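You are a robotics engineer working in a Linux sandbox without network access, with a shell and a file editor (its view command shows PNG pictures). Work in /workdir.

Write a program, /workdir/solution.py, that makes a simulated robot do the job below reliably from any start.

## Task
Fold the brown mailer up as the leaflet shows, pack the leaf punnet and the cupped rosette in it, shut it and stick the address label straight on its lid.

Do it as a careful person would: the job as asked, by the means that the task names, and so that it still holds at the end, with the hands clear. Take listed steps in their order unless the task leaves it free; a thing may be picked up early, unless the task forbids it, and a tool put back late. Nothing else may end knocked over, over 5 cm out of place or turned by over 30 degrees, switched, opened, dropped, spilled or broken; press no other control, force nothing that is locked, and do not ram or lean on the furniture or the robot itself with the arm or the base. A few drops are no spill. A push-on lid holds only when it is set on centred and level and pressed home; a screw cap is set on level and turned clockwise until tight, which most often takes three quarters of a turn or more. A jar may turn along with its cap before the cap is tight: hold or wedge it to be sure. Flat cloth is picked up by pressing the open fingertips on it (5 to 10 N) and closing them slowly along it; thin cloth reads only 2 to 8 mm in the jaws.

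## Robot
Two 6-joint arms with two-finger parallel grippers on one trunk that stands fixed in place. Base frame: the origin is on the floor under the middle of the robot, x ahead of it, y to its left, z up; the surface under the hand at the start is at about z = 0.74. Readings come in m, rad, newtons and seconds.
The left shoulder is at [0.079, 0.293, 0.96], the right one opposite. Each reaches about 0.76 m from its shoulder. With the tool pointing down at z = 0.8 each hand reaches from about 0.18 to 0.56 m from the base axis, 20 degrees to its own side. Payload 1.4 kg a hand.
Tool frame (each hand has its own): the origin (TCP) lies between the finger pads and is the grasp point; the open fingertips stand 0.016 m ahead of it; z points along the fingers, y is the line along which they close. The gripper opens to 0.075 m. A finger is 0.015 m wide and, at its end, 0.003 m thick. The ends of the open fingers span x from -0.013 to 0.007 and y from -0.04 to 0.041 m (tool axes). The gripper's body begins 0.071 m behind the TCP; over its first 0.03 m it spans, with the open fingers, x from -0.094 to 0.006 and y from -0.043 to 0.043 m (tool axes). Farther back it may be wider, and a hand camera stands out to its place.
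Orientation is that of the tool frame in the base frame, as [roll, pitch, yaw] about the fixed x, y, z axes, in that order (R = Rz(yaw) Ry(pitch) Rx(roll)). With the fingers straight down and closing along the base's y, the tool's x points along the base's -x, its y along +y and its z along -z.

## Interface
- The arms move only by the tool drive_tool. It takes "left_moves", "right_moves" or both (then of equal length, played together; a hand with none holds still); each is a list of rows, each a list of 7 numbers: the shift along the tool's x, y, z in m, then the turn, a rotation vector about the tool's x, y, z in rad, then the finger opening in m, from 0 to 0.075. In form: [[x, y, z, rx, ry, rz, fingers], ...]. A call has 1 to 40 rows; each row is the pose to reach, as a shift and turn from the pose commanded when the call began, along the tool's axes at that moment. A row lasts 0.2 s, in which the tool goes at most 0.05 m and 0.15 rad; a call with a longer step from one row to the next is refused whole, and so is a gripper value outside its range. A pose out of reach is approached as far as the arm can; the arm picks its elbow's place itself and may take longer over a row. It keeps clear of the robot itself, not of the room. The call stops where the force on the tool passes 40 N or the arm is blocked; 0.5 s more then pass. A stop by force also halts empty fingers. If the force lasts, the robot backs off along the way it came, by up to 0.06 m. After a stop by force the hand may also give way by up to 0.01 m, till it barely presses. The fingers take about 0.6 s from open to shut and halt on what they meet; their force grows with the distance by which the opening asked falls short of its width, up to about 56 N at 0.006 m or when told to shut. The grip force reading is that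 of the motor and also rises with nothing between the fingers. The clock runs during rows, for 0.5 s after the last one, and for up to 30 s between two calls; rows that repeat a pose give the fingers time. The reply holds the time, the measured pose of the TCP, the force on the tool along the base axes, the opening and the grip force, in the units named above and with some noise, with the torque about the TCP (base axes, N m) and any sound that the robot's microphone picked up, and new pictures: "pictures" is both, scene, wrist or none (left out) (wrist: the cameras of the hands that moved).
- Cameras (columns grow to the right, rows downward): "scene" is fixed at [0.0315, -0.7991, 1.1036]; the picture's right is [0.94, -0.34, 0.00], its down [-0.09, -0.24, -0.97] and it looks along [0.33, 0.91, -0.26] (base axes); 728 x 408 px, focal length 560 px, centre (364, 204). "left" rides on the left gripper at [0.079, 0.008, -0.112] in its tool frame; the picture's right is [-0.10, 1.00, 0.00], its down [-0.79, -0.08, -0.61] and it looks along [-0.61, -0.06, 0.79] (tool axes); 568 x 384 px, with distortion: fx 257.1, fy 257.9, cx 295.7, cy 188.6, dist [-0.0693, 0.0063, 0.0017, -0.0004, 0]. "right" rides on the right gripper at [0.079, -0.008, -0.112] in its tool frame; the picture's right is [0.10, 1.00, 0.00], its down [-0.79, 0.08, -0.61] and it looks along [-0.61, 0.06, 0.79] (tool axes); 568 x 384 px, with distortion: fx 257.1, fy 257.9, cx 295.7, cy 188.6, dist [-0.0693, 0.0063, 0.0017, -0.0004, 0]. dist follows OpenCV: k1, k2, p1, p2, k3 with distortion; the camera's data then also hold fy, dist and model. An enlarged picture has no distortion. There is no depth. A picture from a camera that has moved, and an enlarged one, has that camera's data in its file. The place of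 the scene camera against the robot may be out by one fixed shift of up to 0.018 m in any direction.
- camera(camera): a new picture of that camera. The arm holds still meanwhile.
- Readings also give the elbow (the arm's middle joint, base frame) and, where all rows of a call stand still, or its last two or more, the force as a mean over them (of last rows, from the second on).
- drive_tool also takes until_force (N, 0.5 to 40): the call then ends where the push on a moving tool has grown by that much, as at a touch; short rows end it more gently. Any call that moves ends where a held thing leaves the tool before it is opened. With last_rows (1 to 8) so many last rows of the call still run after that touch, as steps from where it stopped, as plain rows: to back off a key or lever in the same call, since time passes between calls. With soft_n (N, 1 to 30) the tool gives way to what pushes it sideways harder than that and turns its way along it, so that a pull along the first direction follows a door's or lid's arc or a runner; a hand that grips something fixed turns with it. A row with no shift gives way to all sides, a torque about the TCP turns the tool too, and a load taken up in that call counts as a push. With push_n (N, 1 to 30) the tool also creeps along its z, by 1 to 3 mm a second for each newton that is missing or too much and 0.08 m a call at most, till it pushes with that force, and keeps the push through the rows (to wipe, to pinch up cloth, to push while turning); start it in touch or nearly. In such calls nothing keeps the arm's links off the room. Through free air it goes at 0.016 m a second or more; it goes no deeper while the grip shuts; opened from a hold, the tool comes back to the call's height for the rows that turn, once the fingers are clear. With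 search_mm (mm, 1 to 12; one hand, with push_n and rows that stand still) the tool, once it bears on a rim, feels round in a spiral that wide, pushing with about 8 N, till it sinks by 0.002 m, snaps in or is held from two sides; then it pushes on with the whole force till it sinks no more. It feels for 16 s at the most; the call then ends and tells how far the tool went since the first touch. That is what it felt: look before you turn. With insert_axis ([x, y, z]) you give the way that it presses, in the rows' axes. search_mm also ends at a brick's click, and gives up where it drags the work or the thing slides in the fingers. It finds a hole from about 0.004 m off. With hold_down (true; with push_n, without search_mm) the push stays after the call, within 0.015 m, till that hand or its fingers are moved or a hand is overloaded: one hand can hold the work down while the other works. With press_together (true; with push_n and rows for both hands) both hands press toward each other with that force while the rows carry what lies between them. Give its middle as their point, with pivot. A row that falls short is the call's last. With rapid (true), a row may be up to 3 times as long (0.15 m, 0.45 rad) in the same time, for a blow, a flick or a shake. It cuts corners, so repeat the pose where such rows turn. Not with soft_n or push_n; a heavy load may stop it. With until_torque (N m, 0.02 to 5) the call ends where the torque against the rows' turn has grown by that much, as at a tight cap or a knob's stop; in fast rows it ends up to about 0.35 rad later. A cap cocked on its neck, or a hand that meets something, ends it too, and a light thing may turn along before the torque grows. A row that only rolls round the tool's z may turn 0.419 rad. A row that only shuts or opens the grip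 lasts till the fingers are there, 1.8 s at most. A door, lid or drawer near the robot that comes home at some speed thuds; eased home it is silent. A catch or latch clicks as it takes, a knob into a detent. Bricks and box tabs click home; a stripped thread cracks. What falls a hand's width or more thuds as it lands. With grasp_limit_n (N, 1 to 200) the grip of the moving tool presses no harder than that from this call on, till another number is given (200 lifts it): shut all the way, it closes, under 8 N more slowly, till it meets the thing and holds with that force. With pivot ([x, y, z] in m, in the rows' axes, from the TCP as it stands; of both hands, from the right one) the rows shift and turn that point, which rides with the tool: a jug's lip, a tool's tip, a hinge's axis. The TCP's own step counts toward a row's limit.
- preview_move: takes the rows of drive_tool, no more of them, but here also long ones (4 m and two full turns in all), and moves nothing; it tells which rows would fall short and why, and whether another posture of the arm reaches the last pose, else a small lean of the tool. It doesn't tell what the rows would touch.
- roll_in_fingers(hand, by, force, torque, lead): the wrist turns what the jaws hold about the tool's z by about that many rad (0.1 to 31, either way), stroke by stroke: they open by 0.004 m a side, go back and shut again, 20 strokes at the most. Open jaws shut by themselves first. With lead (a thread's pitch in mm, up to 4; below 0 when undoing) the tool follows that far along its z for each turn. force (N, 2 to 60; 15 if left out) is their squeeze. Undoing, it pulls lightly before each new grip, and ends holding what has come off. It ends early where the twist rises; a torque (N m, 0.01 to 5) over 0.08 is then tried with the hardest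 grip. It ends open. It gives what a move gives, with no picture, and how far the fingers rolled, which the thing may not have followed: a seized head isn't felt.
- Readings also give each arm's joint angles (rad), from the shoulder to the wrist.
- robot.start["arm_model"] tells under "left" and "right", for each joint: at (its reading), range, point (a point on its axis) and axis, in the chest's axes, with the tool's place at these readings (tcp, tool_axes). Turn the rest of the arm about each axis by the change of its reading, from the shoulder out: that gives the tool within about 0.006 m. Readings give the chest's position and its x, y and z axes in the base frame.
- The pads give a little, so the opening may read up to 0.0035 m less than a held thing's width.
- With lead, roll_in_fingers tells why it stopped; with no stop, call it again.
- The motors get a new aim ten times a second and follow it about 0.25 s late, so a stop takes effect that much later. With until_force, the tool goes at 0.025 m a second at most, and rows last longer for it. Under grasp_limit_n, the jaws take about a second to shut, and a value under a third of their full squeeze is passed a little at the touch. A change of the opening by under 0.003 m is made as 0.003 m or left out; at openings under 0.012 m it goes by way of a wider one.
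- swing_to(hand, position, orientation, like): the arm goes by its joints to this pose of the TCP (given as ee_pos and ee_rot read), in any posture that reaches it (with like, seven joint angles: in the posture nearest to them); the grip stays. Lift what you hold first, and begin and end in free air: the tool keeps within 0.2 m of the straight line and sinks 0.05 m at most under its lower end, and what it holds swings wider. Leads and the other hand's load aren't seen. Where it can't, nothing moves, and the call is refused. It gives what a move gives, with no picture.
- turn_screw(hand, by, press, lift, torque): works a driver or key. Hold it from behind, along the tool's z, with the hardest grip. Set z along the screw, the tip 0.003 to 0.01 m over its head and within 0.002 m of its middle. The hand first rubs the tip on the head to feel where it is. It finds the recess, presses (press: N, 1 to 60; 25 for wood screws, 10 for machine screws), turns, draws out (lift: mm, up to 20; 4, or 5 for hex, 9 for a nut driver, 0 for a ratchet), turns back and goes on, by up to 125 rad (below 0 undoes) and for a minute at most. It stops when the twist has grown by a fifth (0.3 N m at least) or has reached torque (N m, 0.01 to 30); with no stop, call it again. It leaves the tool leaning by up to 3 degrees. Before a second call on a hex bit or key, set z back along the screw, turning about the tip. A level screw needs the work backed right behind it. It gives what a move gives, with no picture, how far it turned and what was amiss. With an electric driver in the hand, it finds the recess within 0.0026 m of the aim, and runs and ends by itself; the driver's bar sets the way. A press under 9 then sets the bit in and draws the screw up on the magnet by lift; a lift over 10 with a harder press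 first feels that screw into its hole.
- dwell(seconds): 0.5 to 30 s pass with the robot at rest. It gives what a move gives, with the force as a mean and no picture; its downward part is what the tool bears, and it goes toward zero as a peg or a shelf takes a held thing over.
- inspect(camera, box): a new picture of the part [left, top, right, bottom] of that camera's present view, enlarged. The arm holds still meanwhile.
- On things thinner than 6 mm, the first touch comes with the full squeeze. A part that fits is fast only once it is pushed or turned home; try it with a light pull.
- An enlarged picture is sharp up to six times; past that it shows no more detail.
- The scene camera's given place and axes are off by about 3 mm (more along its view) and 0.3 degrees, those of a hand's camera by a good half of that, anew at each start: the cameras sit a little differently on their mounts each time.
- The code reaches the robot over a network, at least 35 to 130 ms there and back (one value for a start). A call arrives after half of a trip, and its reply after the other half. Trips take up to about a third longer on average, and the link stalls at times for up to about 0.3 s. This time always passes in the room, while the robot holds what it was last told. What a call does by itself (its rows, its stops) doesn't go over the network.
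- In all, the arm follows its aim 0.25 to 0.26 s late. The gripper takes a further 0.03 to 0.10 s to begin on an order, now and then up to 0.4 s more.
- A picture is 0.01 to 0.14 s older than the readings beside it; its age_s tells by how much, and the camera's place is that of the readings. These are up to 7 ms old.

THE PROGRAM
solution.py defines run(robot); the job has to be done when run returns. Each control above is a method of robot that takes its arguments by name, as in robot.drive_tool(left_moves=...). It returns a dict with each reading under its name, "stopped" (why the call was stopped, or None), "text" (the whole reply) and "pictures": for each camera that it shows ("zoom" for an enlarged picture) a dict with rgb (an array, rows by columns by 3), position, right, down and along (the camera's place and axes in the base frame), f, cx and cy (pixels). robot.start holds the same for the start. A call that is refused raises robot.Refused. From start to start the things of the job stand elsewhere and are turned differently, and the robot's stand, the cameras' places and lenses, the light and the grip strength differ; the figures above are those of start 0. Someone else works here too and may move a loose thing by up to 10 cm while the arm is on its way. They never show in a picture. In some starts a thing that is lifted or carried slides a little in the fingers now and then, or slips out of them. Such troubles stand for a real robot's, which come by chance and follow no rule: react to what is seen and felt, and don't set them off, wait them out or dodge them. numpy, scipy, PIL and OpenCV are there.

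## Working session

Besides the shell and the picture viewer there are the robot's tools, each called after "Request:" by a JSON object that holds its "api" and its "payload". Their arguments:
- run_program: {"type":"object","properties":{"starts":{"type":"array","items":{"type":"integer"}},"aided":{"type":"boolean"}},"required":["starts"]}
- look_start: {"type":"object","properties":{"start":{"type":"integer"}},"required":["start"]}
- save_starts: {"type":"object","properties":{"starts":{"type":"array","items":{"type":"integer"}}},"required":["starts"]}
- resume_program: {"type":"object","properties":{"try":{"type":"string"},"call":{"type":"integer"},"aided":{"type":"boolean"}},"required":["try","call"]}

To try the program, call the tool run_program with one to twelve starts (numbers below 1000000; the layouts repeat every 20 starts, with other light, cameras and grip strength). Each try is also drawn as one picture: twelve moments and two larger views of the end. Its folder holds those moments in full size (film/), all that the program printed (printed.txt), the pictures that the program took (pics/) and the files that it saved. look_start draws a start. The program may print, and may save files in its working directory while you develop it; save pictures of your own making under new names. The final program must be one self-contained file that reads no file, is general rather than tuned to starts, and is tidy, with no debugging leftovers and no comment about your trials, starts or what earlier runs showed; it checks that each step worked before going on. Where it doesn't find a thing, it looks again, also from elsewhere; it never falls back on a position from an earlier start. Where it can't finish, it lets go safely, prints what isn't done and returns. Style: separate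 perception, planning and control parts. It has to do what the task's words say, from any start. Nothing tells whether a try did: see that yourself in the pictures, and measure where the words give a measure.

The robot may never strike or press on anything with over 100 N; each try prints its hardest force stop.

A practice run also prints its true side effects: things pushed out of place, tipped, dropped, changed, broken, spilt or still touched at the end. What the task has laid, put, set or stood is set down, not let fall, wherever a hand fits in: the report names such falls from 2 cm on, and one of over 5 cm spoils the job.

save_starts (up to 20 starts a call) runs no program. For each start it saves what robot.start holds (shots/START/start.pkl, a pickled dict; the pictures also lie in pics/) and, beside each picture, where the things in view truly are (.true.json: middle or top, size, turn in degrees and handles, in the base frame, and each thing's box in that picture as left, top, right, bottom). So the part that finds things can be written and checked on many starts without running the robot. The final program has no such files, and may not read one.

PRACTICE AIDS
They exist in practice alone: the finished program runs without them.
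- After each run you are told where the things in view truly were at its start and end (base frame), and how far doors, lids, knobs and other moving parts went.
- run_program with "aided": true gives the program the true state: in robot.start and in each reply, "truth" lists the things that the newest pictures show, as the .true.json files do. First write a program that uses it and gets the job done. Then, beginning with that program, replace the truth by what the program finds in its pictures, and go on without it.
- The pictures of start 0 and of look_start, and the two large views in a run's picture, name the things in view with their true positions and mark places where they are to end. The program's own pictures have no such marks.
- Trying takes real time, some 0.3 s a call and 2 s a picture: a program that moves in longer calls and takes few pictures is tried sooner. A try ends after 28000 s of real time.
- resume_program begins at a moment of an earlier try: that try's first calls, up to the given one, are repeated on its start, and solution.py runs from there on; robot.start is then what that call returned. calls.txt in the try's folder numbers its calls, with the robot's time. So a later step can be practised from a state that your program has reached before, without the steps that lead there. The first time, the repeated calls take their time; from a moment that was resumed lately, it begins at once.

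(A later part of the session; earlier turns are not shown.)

View /workdir/dev/a.png

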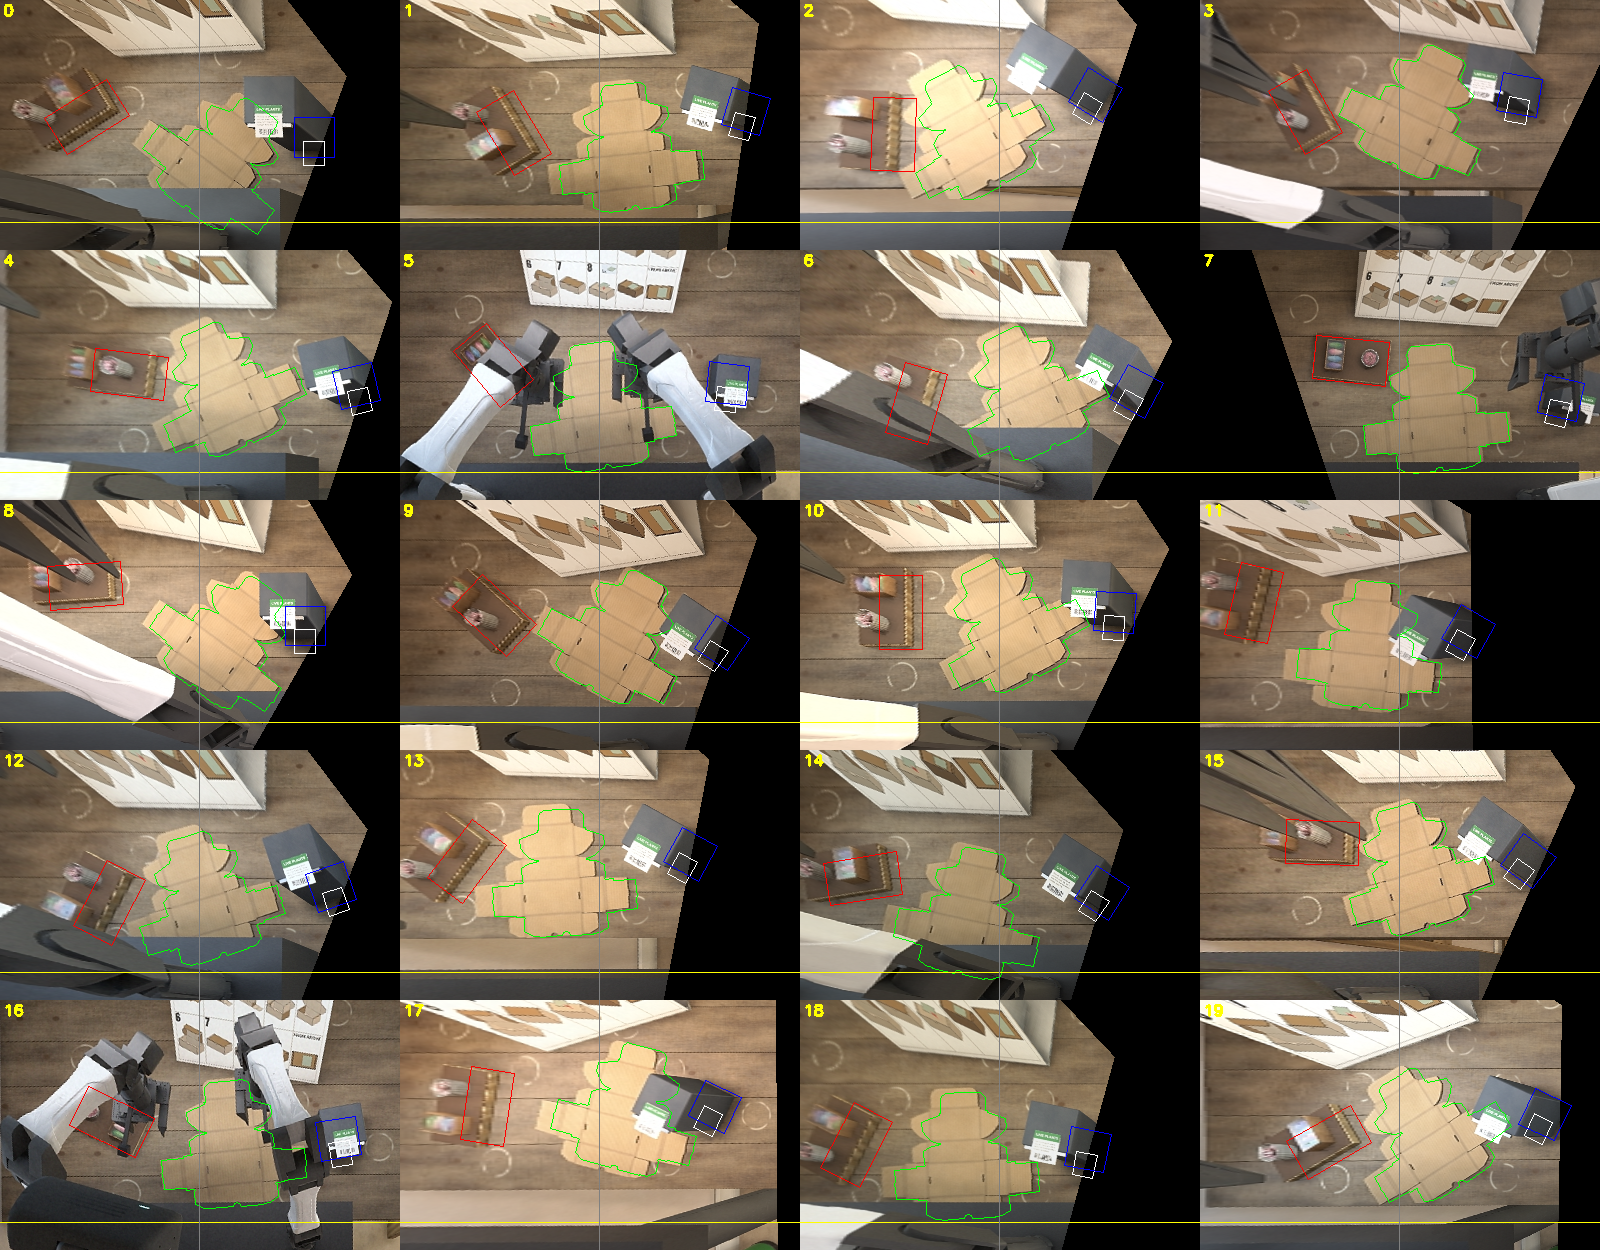

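```bash
cd /workdir; ls; ls src dev runs; cat src/a_geom.py; cat src/f_ctl.py
```

```text
dev
pics
runs
shots
solution.py
src
start0
dev:
a.png
b.png
blank.png
build.py
cal1.py
cal2.py
common.py
ctl0.py
e1.py
e2.py
e3.py
e4.py
e5.py
flat.py
kin.py
lib.py
mont.py
rect.py
spy.py

runs:
002_start0
003_start13
004_start16
005_start1
006_start1
007_start1

src:
a_geom.py
c_cam.py
d_flat.py
f_ctl.py
import cv2
import numpy as np
from scipy.optimize import least_squares
from scipy.spatial.transform import Rotation

# ======================================================================
# Geometry and arm kinematics
# ======================================================================

X, Y, Z = np.eye(3)
MM = 0.001
DEG = np.pi / 180
HANDS = ("left", "right")


class Trouble(Exception):
    """A step cannot be done, or did not work."""


def unit(v):
    v = np.asarray(v, float)
    return v / np.linalg.norm(v)


def rot_x(a):
    c, s = np.cos(a), np.sin(a)
    return np.array([[1, 0, 0], [0, c, -s], [0, s, c]])


def rot_y(a):
    c, s = np.cos(a), np.sin(a)
    return np.array([[c, 0, s], [0, 1, 0], [-s, 0, c]])


def rot_z(a):
    c, s = np.cos(a), np.sin(a)
    return np.array([[c, -s, 0], [s, c, 0], [0, 0, 1]])


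def from_rotvec(v):
    return cv2.Rodrigues(np.array(v, float))[0]


def to_rotvec(R):
    return Rotation.from_matrix(R).as_rotvec()


def pose(R, p):
    T = np.eye(4)
    T[:3, :3] = R
    T[:3, 3] = p
    return T


def shift(p):
    return pose(np.eye(3), p)


def twist(x):
    """The pose made of the shift x[:3] and the rotation vector x[3:6]."""
    return pose(from_rotvec(x[3:6]), x[:3])


def untwist(T):
    return np.r_[T[:3, 3], to_rotvec(T[:3, :3])]


def inv(T):
    return pose(T[:3, :3].T, -T[:3, :3].T @ T[:3, 3])


def apply(T, points):
    return np.asarray(points, float) @ T[:3, :3].T + T[:3, 3]


def axes(z, x_hint):
    """The orientation with the given z axis whose x axis is nearest to the hint."""
    z = unit(z)
    x = unit(x_hint - z * np.dot(x_hint, z))
    return np.column_stack([x, np.cross(z, x), z])


def heading(a):
    return np.array([np.cos(a), np.sin(a), 0.0])


def wrap(a):
    return (a + np.pi) % (2 * np.pi) - np.pi


DOWN = np.diag([-1.0, 1.0, -1.0])
SHOULDER = {"left": np.array([0.06, 0.3, 0.96]), "right": np.array([0.06, -0.3, 0.96])}
SHOULDER_OFFSET, UPPER_ARM, WRIST_LINK = 0.02, 0.264, 0.074
FOREARM, FOREARM_BEND = np.hypot(0.245, 0.06), np.arctan2(0.06, 0.245)
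WRIST_TO_TCP = np.array([0.044, 0.0, 0.1663])
JOINT_LOW = np.array([-2.58, -1.535, FOREARM_BEND + 0.2, -1.535, 0.035, -2.059])
JOINT_HIGH = np.array([2.58, 2.059, 3.054, 1.535, 3.106, 2.059])
TIP = np.array([-0.001, 0.0, 0.016])


def chain(hand, q):
    """Points on the six joint axes, the axes, and the pose of the TCP."""
    turret = rot_z(q[0])
    shoulder = SHOULDER[hand] + turret[:, 0] * SHOULDER_OFFSET
    elbow = shoulder + turret @ rot_y(q[1])[:, 2] * UPPER_ARM
    wrist = elbow + turret @ rot_y(q[1] + q[2] - FOREARM_BEND)[:, 2] * FOREARM
    pitched = turret @ rot_y(q[1] + q[2] + q[3] - np.pi)
    centre = wrist - pitched[:, 2] * WRIST_LINK
    yawed = pitched @ rot_x(np.pi / 2 - q[4])
    R = yawed @ rot_z(-q[5]) @ DOWN
    points = np.array([SHOULDER[hand], shoulder, elbow, wrist, centre, centre])
    directions = np.array([Z, turret[:, 1], turret[:, 1], turret[:, 1], -pitched[:, 0], -yawed[:, 2]])
    return points, directions, pose(R, centre + R @ WRIST_TO_TCP)


def forward(hand, q):
    return chain(hand, q)[2]


def jacobian(hand, q, point=TIP):
    points, directions, T = chain(hand, q)
    return np.vstack([np.cross(directions, apply(T, point) - points).T, directions.T])


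def inverse(hand, T):
    """Joint angles for a pose of the TCP, or None where the arm is too short."""
    R = T[:3, :3]
    centre = T[:3, 3] - R @ WRIST_TO_TCP - SHOULDER[hand]
    turret = np.arctan2(centre[1], centre[0])
    local = rot_z(-turret) @ R
    yaw = -np.arcsin(np.clip(local[1, 2], -1, 1))
    pitch = np.arctan2(-local[0, 2], -local[2, 2])
    out = np.hypot(centre[0], centre[1]) - SHOULDER_OFFSET + WRIST_LINK * np.sin(pitch)
    up = centre[2] + WRIST_LINK * np.cos(pitch)
    c = (out * out + up * up - UPPER_ARM ** 2 - FOREARM ** 2) / (2 * UPPER_ARM * FOREARM)
    if abs(c) > 1:
        return None
    bend = np.arccos(c)
    q2 = np.arctan2(out, up) - np.arctan2(FOREARM * np.sin(bend), UPPER_ARM + FOREARM * c)
    q3 = bend + FOREARM_BEND
    rest = (rot_y(pitch) @ rot_x(-yaw)).T @ local @ DOWN
    return np.array([turret, q2, q3, pitch + np.pi - q2 - q3, yaw + np.pi / 2, -np.arctan2(rest[1, 0], rest[0, 0])])


def joint_margin(q):
    return -1.0 if q is None else min((q - JOINT_LOW).min(), (JOINT_HIGH - q).min())


def gravity_torque(hand, q):
    """A rough figure for the torque that the arm's own weight puts on each joint."""
    p, directions, T = chain(hand, q)
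    masses = ((1.5, (p[1] + p[2]) / 2, 2), (1.0, (p[2] + p[3]) / 2, 3), (0.8, p[4], 4),
              (0.75, p[4] + 0.07 * T[:3, 2], 6))
    torque = np.zeros(6)
    for mass, centre, count in masses:
        arm = centre - p[:count]
        torque[:count] += 9.81 * mass * (directions[:count, 1] * arm[:, 0] - directions[:count, 0] * arm[:, 1])
    return torque


def read_pose(reply, hand):
    return pose(Rotation.from_euler("xyz", reply[hand + "_ee_rot"]).as_matrix(), reply[hand + "_ee_pos"])


def tip_pose(R, p, point=TIP):
    """The pose of the TCP that puts a point of the tool at p."""
    return pose(R, np.asarray(p, float) - R @ point)


def blend(A, B, t, point=TIP):
    """A pose between A and B, such that the given point of the tool goes straight."""
    R = A[:3, :3] @ from_rotvec(t * to_rotvec(A[:3, :3].T @ B[:3, :3]))
    return tip_pose(R, (1 - t) * apply(A, point) + t * apply(B, point), point)


# ======================================================================
# Control
# ======================================================================

OPEN = 0.075


class Arm:
    """What is known of one arm, and the commands that make up for its friction."""

    def __init__(self, hand, reply):
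        self.hand = hand
        self.calibration = Calibration(hand)
        self.friction = np.array([0.36, 1.4, 1.0, 0.8, 0.7, 0.75]) * DEG
        self.commanded = read_pose(reply, hand)
        self.joints = inverse(hand, self.commanded)
        self.aim = self.joints.copy()
        self.sense = np.zeros(6)
        self.bias = np.zeros(6)
        self.opening = self.width = reply[hand + "_grip_width"]
        self.goal = self.tool()

    def tool(self):
        """The true pose of the TCP."""
        return self.calibration.tool(self.joints, self.sense)

    def tip(self):
        return apply(self.tool(), TIP)

    def lag(self):
        """How far the fingertips have stayed from where they were sent."""
        return self.tip() - apply(self.goal, TIP)

    def reading_for(self, T):
        q = inverse(self.hand, T)
        return None if q is None else q - self.calibration.error(q, self.sense)

    def margin(self, T):
        return joint_margin(self.reading_for(T))

    def command_for(self, T):
        """The pose to command next so that the TCP truly goes to T."""
        q = inverse(self.hand, T)
        if q is None:
            raise Trouble(f"the {self.hand} arm cannot reach that far")
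        aim = q - self.calibration.error(q, 0)
        self.sense = np.clip(self.sense + (aim - self.aim) / 0.0015, -1, 1)
        self.aim, self.goal = aim, T
        q = aim + self.sense * (self.friction + self.calibration.values[6:12]) + self.bias
        if joint_margin(q) < -0.1:
            raise Trouble(f"the {self.hand} arm's joints do not allow that pose")
        return forward(self.hand, np.clip(q, JOINT_LOW + 0.004, JOINT_HIGH - 0.004))

    def shortfall(self):
        """By how much each joint's reading falls short of its aim."""
        return self.aim + self.sense * self.calibration.values[6:12] - self.joints

    def trim(self, gain=1.0, limit=np.inf):
        """Lean the commands on by what the joints fell short."""
        short = self.shortfall()
        short[np.abs(short) < 0.0012] = 0
        back = (short * self.sense < 0) | (np.abs(self.sense) < 1)
        self.sense = np.where(back & (short != 0), np.sign(short), self.sense)
        self.bias = np.clip(self.bias + gain * np.where(back, 0, short), -limit, limit)

    def update(self, reply):
        self.joints = inverse(self.hand, read_pose(reply, self.hand))
        self.width = reply[self.hand + "_grip_width"]
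        self.force = np.array(reply[self.hand + "_contact_force"])


class Rig:
    """Moves the hands along true poses and takes pictures with true camera poses."""

    def __init__(self, robot):
        self.robot = robot
        self.arms = {h: Arm(h, robot.start) for h in HANDS}
        self.reply = robot.start
        self.heard = []

    def __getitem__(self, hand):
        return self.arms[hand]

    def play(self, tracks, openings=None, **options):
        """Run one true pose a row for each hand in `tracks`; shorter tracks wait at their end."""
        count = max(len(track) for track in tracks.values())
        commands = {}
        for hand, track in tracks.items():
            arm = self.arms[hand]
            widths = (openings or {}).get(hand, arm.opening)
            widths = list(np.atleast_1d(widths))
            track, widths = list(track) + [track[-1]] * count, widths + [widths[-1]] * count
            commands[hand] = [(arm.command_for(T), float(np.clip(w, 0, OPEN))) for T, w in zip(track[:count], widths)]
        commands = self._within_row_limits(commands)
        count = len(next(iter(commands.values())))
        for first in range(0, count, 40):
            moves = {}
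            for hand, rows in commands.items():
                arm, rows = self.arms[hand], rows[first:first + 40]
                back = inv(arm.commanded)
                moves[hand + "_moves"] = [[*map(float, untwist(back @ T)), w] for T, w in rows]
                arm.commanded, arm.opening = rows[-1]
            self._take(self.robot.drive_tool(**moves, **options))
            if self.reply["stopped"] or "short" in self.reply["text"]:
                return False
        return True

    def _within_row_limits(self, commands):
        last = {h: self.arms[h].commanded for h in commands}
        split = {h: [] for h in commands}
        for rows in zip(*commands.values()):
            steps = [untwist(inv(last[h]) @ T) for h, (T, _) in zip(commands, rows)]
            parts = int(max(max(np.linalg.norm(s[:3]) / 0.047, np.linalg.norm(s[3:]) / 0.14) for s in steps)) + 1
            for h, (T, width) in zip(commands, rows):
                split[h] += [(blend(last[h], T, k / parts, np.zeros(3)), width) for k in range(1, parts + 1)]
                last[h] = T
        return split

    def _take(self, reply):
        self.reply = reply
        for arm in self.arms.values():
            arm.update(reply)

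    def line(self, hand, poses, speed):
        """Rows that take the fingertips straight through the given poses, at `speed` in m/s."""
        rows, last = [], self.arms[hand].goal
        for T in poses:
            way = np.linalg.norm(apply(T, TIP) - apply(last, TIP))
            turn = np.linalg.norm(to_rotvec(last[:3, :3].T @ T[:3, :3]))
            count = int(max(way / (0.2 * speed), turn / min(0.11, 1.2 * speed))) + 1
            rows += [blend(last, T, k / count) for k in range(1, count + 1)]
            last = T
        return rows

    def swing(self, hand, poses):
        """Rows that go through the given poses evenly in the joints."""
        rows, last = [], inverse(hand, self.arms[hand].goal)
        for T in poses:
            q = inverse(hand, T)
            if q is None:
                raise Trouble(f"the {hand} arm cannot reach that far")
            count = int(np.abs(q - last).max() / 0.08) + 1
            rows += [forward(hand, last + (q - last) * k / count) for k in range(1, count + 1)]
            last = q
        return rows

    def eased(self, hand, rows):
        """The same rows with a gentle end."""
        before = rows[-2] if len(rows) > 1 else self.arms[hand].goal
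        return rows[:-1] + [blend(before, rows[-1], t) for t in (0.6, 0.9, 1.0, 1.0)]

    def move(self, hand, *poses, speed=0.08, opening=None, **options):
        rows = self.eased(hand, self.line(hand, poses, speed))
        return self.play({hand: rows}, None if opening is None else {hand: opening}, **options)

    def settle(self, hand, tolerance=0.0008, tries=4, limit=0.03):
        """Trim the commands till the fingertips are where they were sent."""
        arm = self.arms[hand]
        for _ in range(tries):
            if np.linalg.norm(arm.lag()) < tolerance:
                return True
            arm.trim(limit=limit)
            self.play({hand: [arm.goal] * 2})
        return np.linalg.norm(arm.lag()) < tolerance

    def grip(self, hand, opening, rows=4, **options):
        return self.play({hand: [self.arms[hand].goal] * rows}, {hand: opening}, **options)

    def look(self, camera, box=None):
        """A new picture, enlarged if a box is given, with the true pose of its camera."""
        if box is None:
            picture = Picture(self.robot.camera(camera=camera)["pictures"][camera])
        else:
            picture = Picture(self.robot.inspect(camera=camera, box=[int(b) for b in box])["pictures"]["zoom"])
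        if camera in HANDS:
            arm = self.arms[camera]
            picture.hand, picture.joints, picture.sense = camera, arm.joints.copy(), arm.sense.copy()
            picture.mount = inv(forward(camera, arm.joints)) @ picture.pose
            picture.pose = arm.tool() @ arm.calibration.mount_error @ picture.mount
        mask_hands(picture, self.arms)
        return picture
```

```bash
cd /workdir; cat src/c_cam.py src/d_flat.py
```

```text
# ======================================================================
# Perception: cameras
# ======================================================================

class Picture:
    """A picture with its lens and the pose of its camera in the base frame."""

    def __init__(self, data):
        self.rgb = np.asarray(data["rgb"])
        self.height, self.width = self.rgb.shape[:2]
        self.focal = np.array([data["f"], data.get("fy", data["f"])], float)
        self.centre = np.array([data["cx"], data["cy"]], float) - PIXEL_ORIGIN
        self.dist = None if data.get("dist") is None else np.asarray(data["dist"], float)
        U, _, V = np.linalg.svd(np.array([data["right"], data["down"], data["along"]], float).T)
        self.pose = pose(U @ V, data["position"])
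        self.hand = None
        self.free = np.ones((self.height, self.width), np.float32)

    def pixels(self, points):
        """Where points given in the camera's frame appear."""
        depth = np.maximum(points[..., 2], 1e-3)
        x, y = points[..., 0] / depth, points[..., 1] / depth
        if self.dist is not None:
            k1, k2, p1, p2, k3 = self.dist
            r2 = np.minimum(x * x + y * y, 4.0)
            gain = 1 + r2 * (k1 + r2 * (k2 + r2 * k3))
            x, y = (x * gain + 2 * p1 * x * y + p2 * (r2 + 2 * x * x),
                    y * gain + p1 * (r2 + 2 * y * y) + 2 * p2 * x * y)
        return self.centre + self.focal * np.stack([x, y], -1)

    def project(self, points):
        return self.pixels(apply(inv(self.pose), points))

    def rays(self, pixels):
        """Directions of sight in the base frame."""
        seen = (np.asarray(pixels, float) - self.centre) / self.focal
        x, y = seen[..., 0], seen[..., 1]
        if self.dist is not None:
            k1, k2, p1, p2, k3 = self.dist
            for _ in range(8):
                r2 = x * x + y * y
                gain = 1 + r2 * (k1 + r2 * (k2 + r2 * k3))
                x, y = ((seen[..., 0] - 2 * p1 * x * y - p2 * (r2 + 2 * x * x)) / gain,
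                        (seen[..., 1] - p1 * (r2 + 2 * y * y) - 2 * p2 * x * y) / gain)
        return np.stack([x, y, np.ones_like(x)], -1) @ self.pose[:3, :3].T

    def on_level(self, pixels, z):
        rays = self.rays(pixels)
        return self.pose[:3, 3] + rays * ((z - self.pose[2, 3]) / rays[..., 2:3])

    def sees(self, points):
        """Which points, given in the camera's frame, fall on a free part of the picture."""
        ahead = (points[..., 2] > 0.02) & (np.hypot(points[..., 0], points[..., 1]) < 1.7 * points[..., 2])
        return ahead & (sample(self.free, self.pixels(points), 0.0) > 0.99)

    def brightness(self, blur):
        return np.log(cv2.GaussianBlur(self.rgb.astype(np.float32).sum(2), (0, 0), blur) + 30)

    def level_view(self, image, z, corner, size, cell):
        """An image of this camera redrawn on a level plane (rows along x), and where it is valid."""
        i, j = np.meshgrid(np.arange(size[0]), np.arange(size[1]), indexing="ij")
        points = apply(inv(self.pose), np.stack([corner[0] + i * cell, corner[1] + j * cell, np.full(i.shape, z)], -1))
        return sample(image, self.pixels(points)), self.sees(points)


PIXEL_ORIGIN = 0.0


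def sample(image, pixels, outside=None):
    """Values of an image at fractional pixels."""
    shape = pixels.shape[:-1]
    flat = np.clip(pixels.reshape(-1, 2), -1e4, 1e4).astype(np.float32)
    count = len(flat)
    if count == 0:
        return np.zeros(shape + image.shape[2:], image.dtype)
    flat = np.resize(flat, (-(-count // 512), 512, 2))
    border = cv2.BORDER_REPLICATE if outside is None else cv2.BORDER_CONSTANT
    values = cv2.remap(image, flat, None, cv2.INTER_LINEAR, borderMode=border, borderValue=outside or 0)
    return values.reshape((-1,) + image.shape[2:])[:count].reshape(shape + image.shape[2:])


# ======================================================================
# Perception: the flat blank, and the calibration of the arms against it
# ======================================================================

CARD = 0.003
BLANK_HALF = MM * np.array([
    (0, 265), (48, 265), (54, 263.7), (61.4, 258.6), (66.2, 251), (67.6, 245), (67.6, 208), (72.7, 208),
    (72.7, 201.4), (126.3, 182.1), (126.3, 155.8), (117.6, 144.1), (106, 131.8), (98.7, 125.7), (90.6, 120.7),
    (81, 117.1), (72.5, 116.4), (72.3, 112.9), (79.8, 112.9), (80.5, 110.2), (100.3, 109.3), (125.1, 94.6),
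    (125.1, 56.9), (121.3, 53.3), (125, 50.6), (147.6, 50.6), (147.6, 46.5), (214.6, 43.7), (214.6, 10),
    (217, 5), (217, 0), (217, -5), (214.6, -10), (214.6, -43.7), (147.6, -46.5), (147.6, -50.6), (125, -50.6),
    (121.3, -53.3), (125.1, -56.9), (125.1, -94.6), (100.3, -109.3), (80.5, -110.2), (79.8, -112.9),
    (11.5, -112.9), (8, -104), (0, -101)])
SLOT = MM * np.array([(74, 11.3), (74, -11.3), (79.3, -11.3), (79.3, 11.3), (74, 11.3)])


def outline_samples(step=0.003):
    """Points along the upper edges of the flat blank, and their outward normals."""
    points, normals = [], []
    for line in (BLANK_HALF, SLOT):
        for a, b in zip(line[:-1], line[1:]):
            length = np.linalg.norm(b - a)
            if length > 0.007:
                along = (b - a) / length
                for s in np.linspace(0.002, length - 0.002, max(2, int(length / step))):
                    for side in (1, -1):
                        points.append(np.r_[(a + s * along) * [side, 1], CARD / 2])
                        normals.append([-side * along[1], along[0], 0])
    return np.array(points), np.array(normals)


OUTLINE, OUTLINE_NORMALS = outline_samples()


def search_blank(picture, table, count=4):
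    """Likely poses of the flat blank, best first, by matching its outline all over the table."""
    cell, corner, size = 0.004, (-0.1, -0.6), (240, 300)
    view, valid = picture.level_view(picture.brightness(1.0), table + CARD, corner, size, cell)
    valid = cv2.erode(valid.astype(np.uint8), np.ones((3, 3), np.uint8))
    slope = np.stack([cv2.Sobel(view, cv2.CV_32F, 0, 1), cv2.Sobel(view, cv2.CV_32F, 1, 0)], -1) / 4
    slope *= (valid / np.maximum(np.linalg.norm(slope, axis=2), 0.15))[..., None]
    slope = cv2.GaussianBlur(slope, (0, 0), 1.3)
    reach, found = 72, []
    for yaw in np.arange(0, 360, 3) * DEG:
        R = rot_z(yaw)
        cells = np.round(OUTLINE @ R.T / cell).astype(int) + reach
        template = np.zeros((2 * reach + 1, 2 * reach + 1, 2), np.float32)
        np.add.at(template, (cells[:, 0], cells[:, 1]), -(OUTLINE_NORMALS @ R.T)[:, :2])
        score = cv2.matchTemplate(slope, template, cv2.TM_CCORR)
        i, j = np.unravel_index(score.argmax(), score.shape)
        found.append((score[i, j], yaw, [corner[0] + (i + reach) * cell, corner[1] + (j + reach) * cell]))
    best = []
    for _, yaw, xy in sorted(found, key=lambda f: -f[0]):
        if all(abs(wrap(yaw - other)) > 5 * DEG for other, _ in best):
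            best.append((yaw, xy))
    return [pose(rot_z(yaw), [*xy, table + CARD / 2]) for yaw, xy in best[:count]]


class OutlineFit:
    """The pose of the flat blank in a camera's frame, fitted to the edges of its picture."""

    def __init__(self, picture, start, reaches):
        image = picture.brightness(0.7)
        self.pose = start
        for reach in reaches:
            points = apply(self.pose, OUTLINE)
            at = picture.pixels(points)
            along = picture.pixels(apply(self.pose, OUTLINE + np.cross(OUTLINE_NORMALS, Z) * MM)) - at
            across = np.c_[-along[:, 1], along[:, 0]] / (np.linalg.norm(along, axis=1, keepdims=True) + 1e-9)
            outward = picture.pixels(apply(self.pose, OUTLINE + OUTLINE_NORMALS * MM)) - at
            across *= np.sign((outward * across).sum(1, keepdims=True))
            offset, fall = steepest_fall(image, at, across, reach)
            visible = picture.sees(points)
            usable = visible & (fall > 0.04)
            slopes = np.stack([((picture.pixels(apply(twist(1e-4 * e), points)) - at) * across).sum(1) / 1e-4
                               for e in np.eye(6)], 1)
            step = np.zeros(6)
            for _ in range(5):
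                weight = usable / (1 + ((offset - slopes @ step) / (0.2 * reach + 0.1)) ** 2)
                self.information = slopes.T @ (slopes * weight[:, None]) + np.diag([1e4] * 3 + [1e2] * 3)
                step = np.linalg.solve(self.information, slopes.T @ (weight * offset))
            self.pose = twist(step) @ self.pose
        self.matched = int((usable & (np.abs(offset - slopes @ step) < 1)).sum())
        self.share = self.matched / max(int(visible.sum()), 1)
        self.good = self.matched > 70 and self.share > 0.62


def steepest_fall(image, at, across, reach):
    """Offset and size of the steepest fall in brightness along short lines through the given pixels."""
    steps = np.arange(-reach - 1, reach + 1.01, 0.5)
    profile = sample(image, at[:, None] + steps[None, :, None] * across[:, None])
    fall = profile[:, :-4] - profile[:, 4:]
    k, rows = np.clip(fall.argmax(1), 1, fall.shape[1] - 2), np.arange(len(at))
    a, b, c = fall[rows, k - 1], fall[rows, k], fall[rows, k + 1]
    return steps[k + 2] + 0.5 * np.clip(0.5 * (a - c) / np.minimum(a - 2 * b + c, -1e-6), -1, 1), b


def fit_blank(picture, guess, doubt):
    """Fit the blank near a guessed pose, when the camera's aim may be out by the angle `doubt`."""
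    start = inv(picture.pose) @ guess
    if doubt > 0:
        image, best = picture.brightness(2.5), -np.inf
        points = apply(start, OUTLINE[::3])
        beside = apply(start, (OUTLINE + OUTLINE_NORMALS * MM)[::3])
        span = np.arange(-doubt, doubt + 1e-6, 0.8 * DEG)
        for roll in span[::2]:
            turns = [from_rotvec([a, b, roll]) for a in span for b in span]
            turned = points @ np.transpose(turns, (0, 2, 1))
            at = picture.pixels(turned)
            out = picture.pixels(beside @ np.transpose(turns, (0, 2, 1))) - at
            out *= 4 / (np.linalg.norm(out, axis=-1, keepdims=True) + 1e-9)
            fall = np.clip(sample(image, at - out) - sample(image, at + out), -0.1, 0.2)
            score = (fall * picture.sees(turned)).sum(1)
            if score.max() > best:
                best, turn = score.max(), turns[score.argmax()]
        start = pose(turn, np.zeros(3)) @ start
    return OutlineFit(picture, start, (12, 10, 8, 6, 5, 4, 3, 3, 2, 2))


class Calibration:
    """How a hand truly lies, given its motors' readings."""

    PRIOR = np.r_[np.zeros(6), np.array([0.15, 0.11, 0.05, 0.09, 0.1, 0.06]) * DEG, 0.07 * DEG, 0.04 * DEG,
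                  0.7 * DEG, np.zeros(6)]
    SPREAD = np.r_[np.full(6, 3 * DEG), np.full(6, 0.06 * DEG), 0.05 * DEG, 0.05 * DEG, 0.3 * DEG,
                   np.full(3, 1.2 * MM), np.full(3, 0.15 * DEG)]

    def __init__(self, hand, values=None):
        self.hand = hand
        self.values = self.PRIOR.copy() if values is None else values
        self.mount_error = twist(self.values[15:21])

    def error(self, q, sense, weight=None):
        """True minus read joint angles: offsets, play against the last motion, and sag."""
        weight = gravity_torque(self.hand, q) if weight is None else weight
        sag = np.r_[0, self.values[12:15], self.values[14], 0]
        return self.values[:6] - self.values[6:12] * sense + sag * weight

    def tool(self, q, sense, weight=None):
        return forward(self.hand, q + self.error(q, sense, weight))


def calibrate(sightings, blank, table):
    """Fit both arms' calibrations and the pose of the flat blank to (picture, outline fit) pairs."""
    size = len(Calibration.PRIOR)
    floor = np.diag([0.3 * MM] * 3 + [0.06 * DEG] * 3) ** 2
    whiten = [np.linalg.inv(np.linalg.cholesky(np.linalg.inv(fit.information) + floor)) for _, fit in sightings]
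    weights = [gravity_torque(p.hand, p.joints) for p, _ in sightings]

    def unpack(x):
        arms = {h: Calibration(h, Calibration.PRIOR + Calibration.SPREAD * x[k * size:(k + 1) * size])
                for k, h in enumerate(HANDS)}
        moved = pose(rot_z(0.1 * x[-1]) @ blank[:3, :3], [*(blank[:2, 3] + 0.05 * x[-4:-2]), table + CARD / 2 + 2 * MM * x[-2]])
        return arms, moved

    def residuals(x):
        arms, moved = unpack(x)
        out = [x]
        for (p, fit), W, weight in zip(sightings, whiten, weights):
            camera = arms[p.hand].tool(p.joints, p.sense, weight) @ arms[p.hand].mount_error @ p.mount
            r = W @ untwist(inv(camera) @ moved @ inv(fit.pose))
            out.append(r / (1 + r @ r / 40) ** 0.25)
        return np.concatenate(out)

    return unpack(least_squares(residuals, np.zeros(2 * size + 4), max_nfev=15).x)
```

```bash
cd /workdir; cat dev/spy.py dev/common.py dev/e3.py dev/build.py
```

```text
import pickle,base64,zlib
np.set_printoptions(precision=2,suppress=True,linewidth=170)
class Spy:
    def __init__(s,robot,calls=0): s._r=robot; s.calls=calls; s.start=robot.start; s.Refused=robot.Refused; s.truth={}
    def __getattr__(s,n):
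        f=getattr(s._r,n)
        def g(**k):
            r=f(**k); s.calls+=1
            if r.get('truth') and r.get('pictures'): s.truth={t['name'].replace('brown mailer ',''):t for t in r['truth']}
            if r.get('stopped') or 'short' in r['text']: print('  !!',s.calls,r.get('stopped'),[l[:200] for l in r['text'].split('\n') if 'short' in l])
            for l in r['text'].split('\n'):
                if 'sound' in l or 'click' in l or 'thud' in l or 'heard' in l: print('  ~~',s.calls,l[:150])
            return r
        return g
def _plain(o):
    if isinstance(o,Spy): return None
    if type(o).__module__==Spy.__module__: return ('@',type(o).__name__,{k:_plain(v) for k,v in o.__dict__.items() if k!='reply'})
    if isinstance(o,dict): return {k:_plain(v) for k,v in o.items()}
    if isinstance(o,(list,tuple)): return type(o)(_plain(v) for v in o)
    return o
def _rich(o):
    if isinstance(o,tuple) and len(o)==3 and isinstance(o[0],str) and o[0]=='@':
        x=object.__new__(globals()[o[1]]); x.__dict__.update({k:_rich(v) for k,v in o[2].items()}); return x
    if isinstance(o,dict): return {k:_rich(v) for k,v in o.items()}
    if isinstance(o,(list,tuple)): return type(o)(_rich(v) for v in o)
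    return o
def keep(name,o): open(name+'.pkz','wb').write(zlib.compress(pickle.dumps(_plain(o)),1))
def fetch(f): return _rich(pickle.loads(zlib.decompress(open(f,'rb').read())))
def checkpoint(robot,name,*o): keep('ck_'+name,(robot.calls,o)); print('checkpoint',name,'call',robot.calls)
def restore(robot):
    calls,o=_rich(pickle.loads(zlib.decompress(base64.b64decode(CHECKPOINT))))
    robot=Spy(robot,calls); rig=o[0]; rig.robot=robot; rig.reply=robot.start
    return (robot,)+tuple(o)

def mask_hands(p,arms):
    p.free[:4]=p.free[-4:]=0; p.free[:,:4]=p.free[:,-4:]=0
SHORT={'front wall':'F','back wall':'B','lid':'L','tuck flap':'T'}
for _s in('left','right'):
    for _n,_k in(('outer wall','o'),('wall top','t'),('inner wall','i'),('front ear','fe'),('back ear','be'),('lid wing','w')): SHORT[_s+' '+_n]=_s[0]+_k
def status(robot,rig,tag,cam='scene',box=None):
    p=rig.look(cam,box); T=robot.truth; m=T.get('brown mailer')
    print(tag,f'#{robot.calls}',' '.join(f"{SHORT[n]}={t['now']:.0f}" for n,t in sorted(T.items()) if n in SHORT and abs(t['now'])>0.4),m and (m['centre'],m['yaw'],m['tilt']))
    return p
def lean(yaw,toward=0.0,by=0.0):
    """blank-frame orientation: flare points along heading(yaw); body leans toward heading(toward)"""
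    return from_rotvec(np.cross(Z,heading(toward*DEG))*by*DEG)@rot_z(yaw*DEG)@DOWN
def boxaround(robot,B,half=130,p=(0,0.03,0.04)):
    x,y=Picture(robot.start['pictures']['scene']).project(apply(B,p)) if 'scene' in robot.start['pictures'] else (0,0)
    return [x-half,y-half*0.56,x+half,y+half*0.56]

def mask_hands(p,arms):
    g=p.rgb.astype(np.float32); s=(g[...,0]-g[...,2])/(g[...,0]+g[...,2]+10); d=(cv2.GaussianBlur(s,(0,0),1.5)<0.08).astype(np.uint8)
    if p.hand and p.dist is not None:
        d[:130]=0; d[265:]=1; p.free=(cv2.dilate(d,np.ones((9,9)))==0).astype(np.float32)
    p.free[:4]=p.free[-4:]=0; p.free[:,:4]=p.free[:,-4:]=0

def survey(rig):
    table=0.74
    park={h:tip_pose(rot_z(s*0.3)@DOWN,[0.30,-s*0.27,0.93]) for h,s in (('left',-1),('right',1))}
    rig.play({h:rig.eased(h,rig.swing(h,[park[h]])) for h in HANDS},{h:OPEN for h in HANDS})
    sight=[]; blank=None; lags={h:[] for h in HANDS}
    for h,s in (('right',1),('left',-1)):
        arm=rig[h]
        T=tip_pose(rot_z(s*1.0)@rot_y(-0.2)@DOWN,[0.29,-s*0.16,0.94])
        rig.play({h:rig.eased(h,rig.swing(h,[T]))}); p=rig.look(h)
        fits=[fit_blank(p,B,0) for B in search_blank(p,table)]; f=max(fits,key=lambda f:f.matched)
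        print(h,[(x.matched,round(x.share,2)) for x in fits])
        assert f.good
        sight.append((p,f))
        if blank is None:
            B=p.pose@f.pose; blank=pose(rot_z(np.arctan2(B[1,0],B[0,0])),[B[0,3],B[1,3],table+CARD/2])
        cal,blank=calibrate(sight,blank,table); arm.calibration=cal[h]; arm.goal=arm.tool()
        for k,(yaw,tx,ty,u,v,w) in enumerate(((0.9,0,-0.3,0.12,-0.02,0.13),(1.5,0.3,-0.1,0.1,0.06,0.09),(1.7,-0.4,-0.5,0.07,0.05,0.1),(0.9,-0.5,-0.1,0.04,0.0,0.08),(0.1,-0.2,-0.4,0.02,-0.02,0.11),(0.1,0.5,-0.2,0.0,0.0,0.07),(0.7,0.35,-0.55,0.05,0.0,0.06),(1.0,0,0,0.1,0.0,0.07))):
            T=tip_pose(rot_z(s*yaw)@rot_y(ty)@rot_x(s*tx)@DOWN,apply(blank,[s*u,v,w]))
            if arm.margin(T)<0.05: print('skip',k); continue
            rig.play({h:rig.eased(h,rig.swing(h,[T]))}); p=rig.look(h)
            lags[h].append((arm.sense.copy(),arm.shortfall()))
            f=fit_blank(p,blank,(3.2 if k<2 else 1.6)*DEG); D=untwist(inv(p.pose)@blank@inv(f.pose))
            print(h,k,f.matched,round(f.share,2),'pred err',(D[:3]*1000).round(1),(D[3:]/DEG).round(2),'short',(arm.shortfall()*arm.sense/DEG).round(1))
            if f.good: sight.append((p,f))
            if k<3 or k==7: cal,blank=calibrate(sight,blank,table); arm.calibration=cal[h]; arm.goal=arm.calibration.tool(arm.aim,0)
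        arm.friction+=np.median([a*b for a,b in lags[h]],0); print('friction',arm.friction/DEG)
        rig.play({h:rig.eased(h,rig.swing(h,[park[h]]))})
    cal,blank=calibrate(sight,blank,table)
    for h in HANDS: rig[h].calibration=cal[h]; rig[h].goal=cal[h].tool(rig[h].aim,0); print(h,cal[h].values[:15]/DEG,cal[h].values[15:18]*1000)
    print('blank',blank[:3,3]*1000,np.arctan2(blank[1,0],blank[0,0])/DEG)
    return blank

def run(robot):
    robot=Spy(robot); rig=Rig(robot); blank=survey(rig)
    checkpoint(robot,'cal',rig,blank)
    h='right'; arm=rig[h]; cam=Picture(robot.start['pictures']['scene'])
    for which,g in (('y',0.075),('x',0.075),('x',0.0)):
        p=np.array([0.36,-0.36,0.93]); d=unit(cam.pose[:3,3]-p-[0,0,0.04]); z=unit(-Z+d*d[2])
        R=axes(z,np.cross(d,z)*-1 if which=='y' else d)
        if arm.margin(tip_pose(R,p))<0: R=R@rot_z(np.pi)
        rig.play({h:rig.eased(h,rig.swing(h,[tip_pose(R,p)]))},{h:g}); rig.settle(h)
        x,y=cam.project(p+[0,0,0.07]); z1=rig.look('scene',[x-150,y-85,x+150,y+85]); x,y=cam.project(p+[0,0,0.02]); z2=rig.look('scene',[x-62,y-35,x+62,y+35])
        keep(f'por_{which}{g}',(z1,z2,arm.tool(),rig.look(h)))
    rng=np.random.default_rng(0); R=rot_z(1.0)@rot_y(-0.3)@DOWN; p=apply(blank,[0.1,0,0.06])
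    rig.play({h:rig.eased(h,rig.swing(h,[tip_pose(R,p)]))})
    for k in range(16):
        d=unit(rng.normal(size=3))*(0.03,0.01,0.004,0.002)[k//4]; p=p+d*[1,1,0.6]
        rig.move(h,tip_pose(R,p),speed=0.04); a=arm.lag()*1000; n=robot.calls; rig.settle(h); print(a.round(1),(arm.lag()*1000).round(1),robot.calls-n,(arm.bias/DEG).round(1))
import sys,glob,base64
src=''.join(open(f).read() for f in sorted(glob.glob('/workdir/src/*.py')))+open('/workdir/dev/spy.py').read()
open('/workdir/dev/lib.py','w').write(src)
for a in sys.argv[1:]:
    src+=('\nCHECKPOINT=%r\n'%base64.b64encode(open(a,'rb').read()) if a.endswith('.pkz') else open(a).read())
if sys.argv[1:]: open('/workdir/solution.py','w').write(src); compile(src,'s','exec')
```

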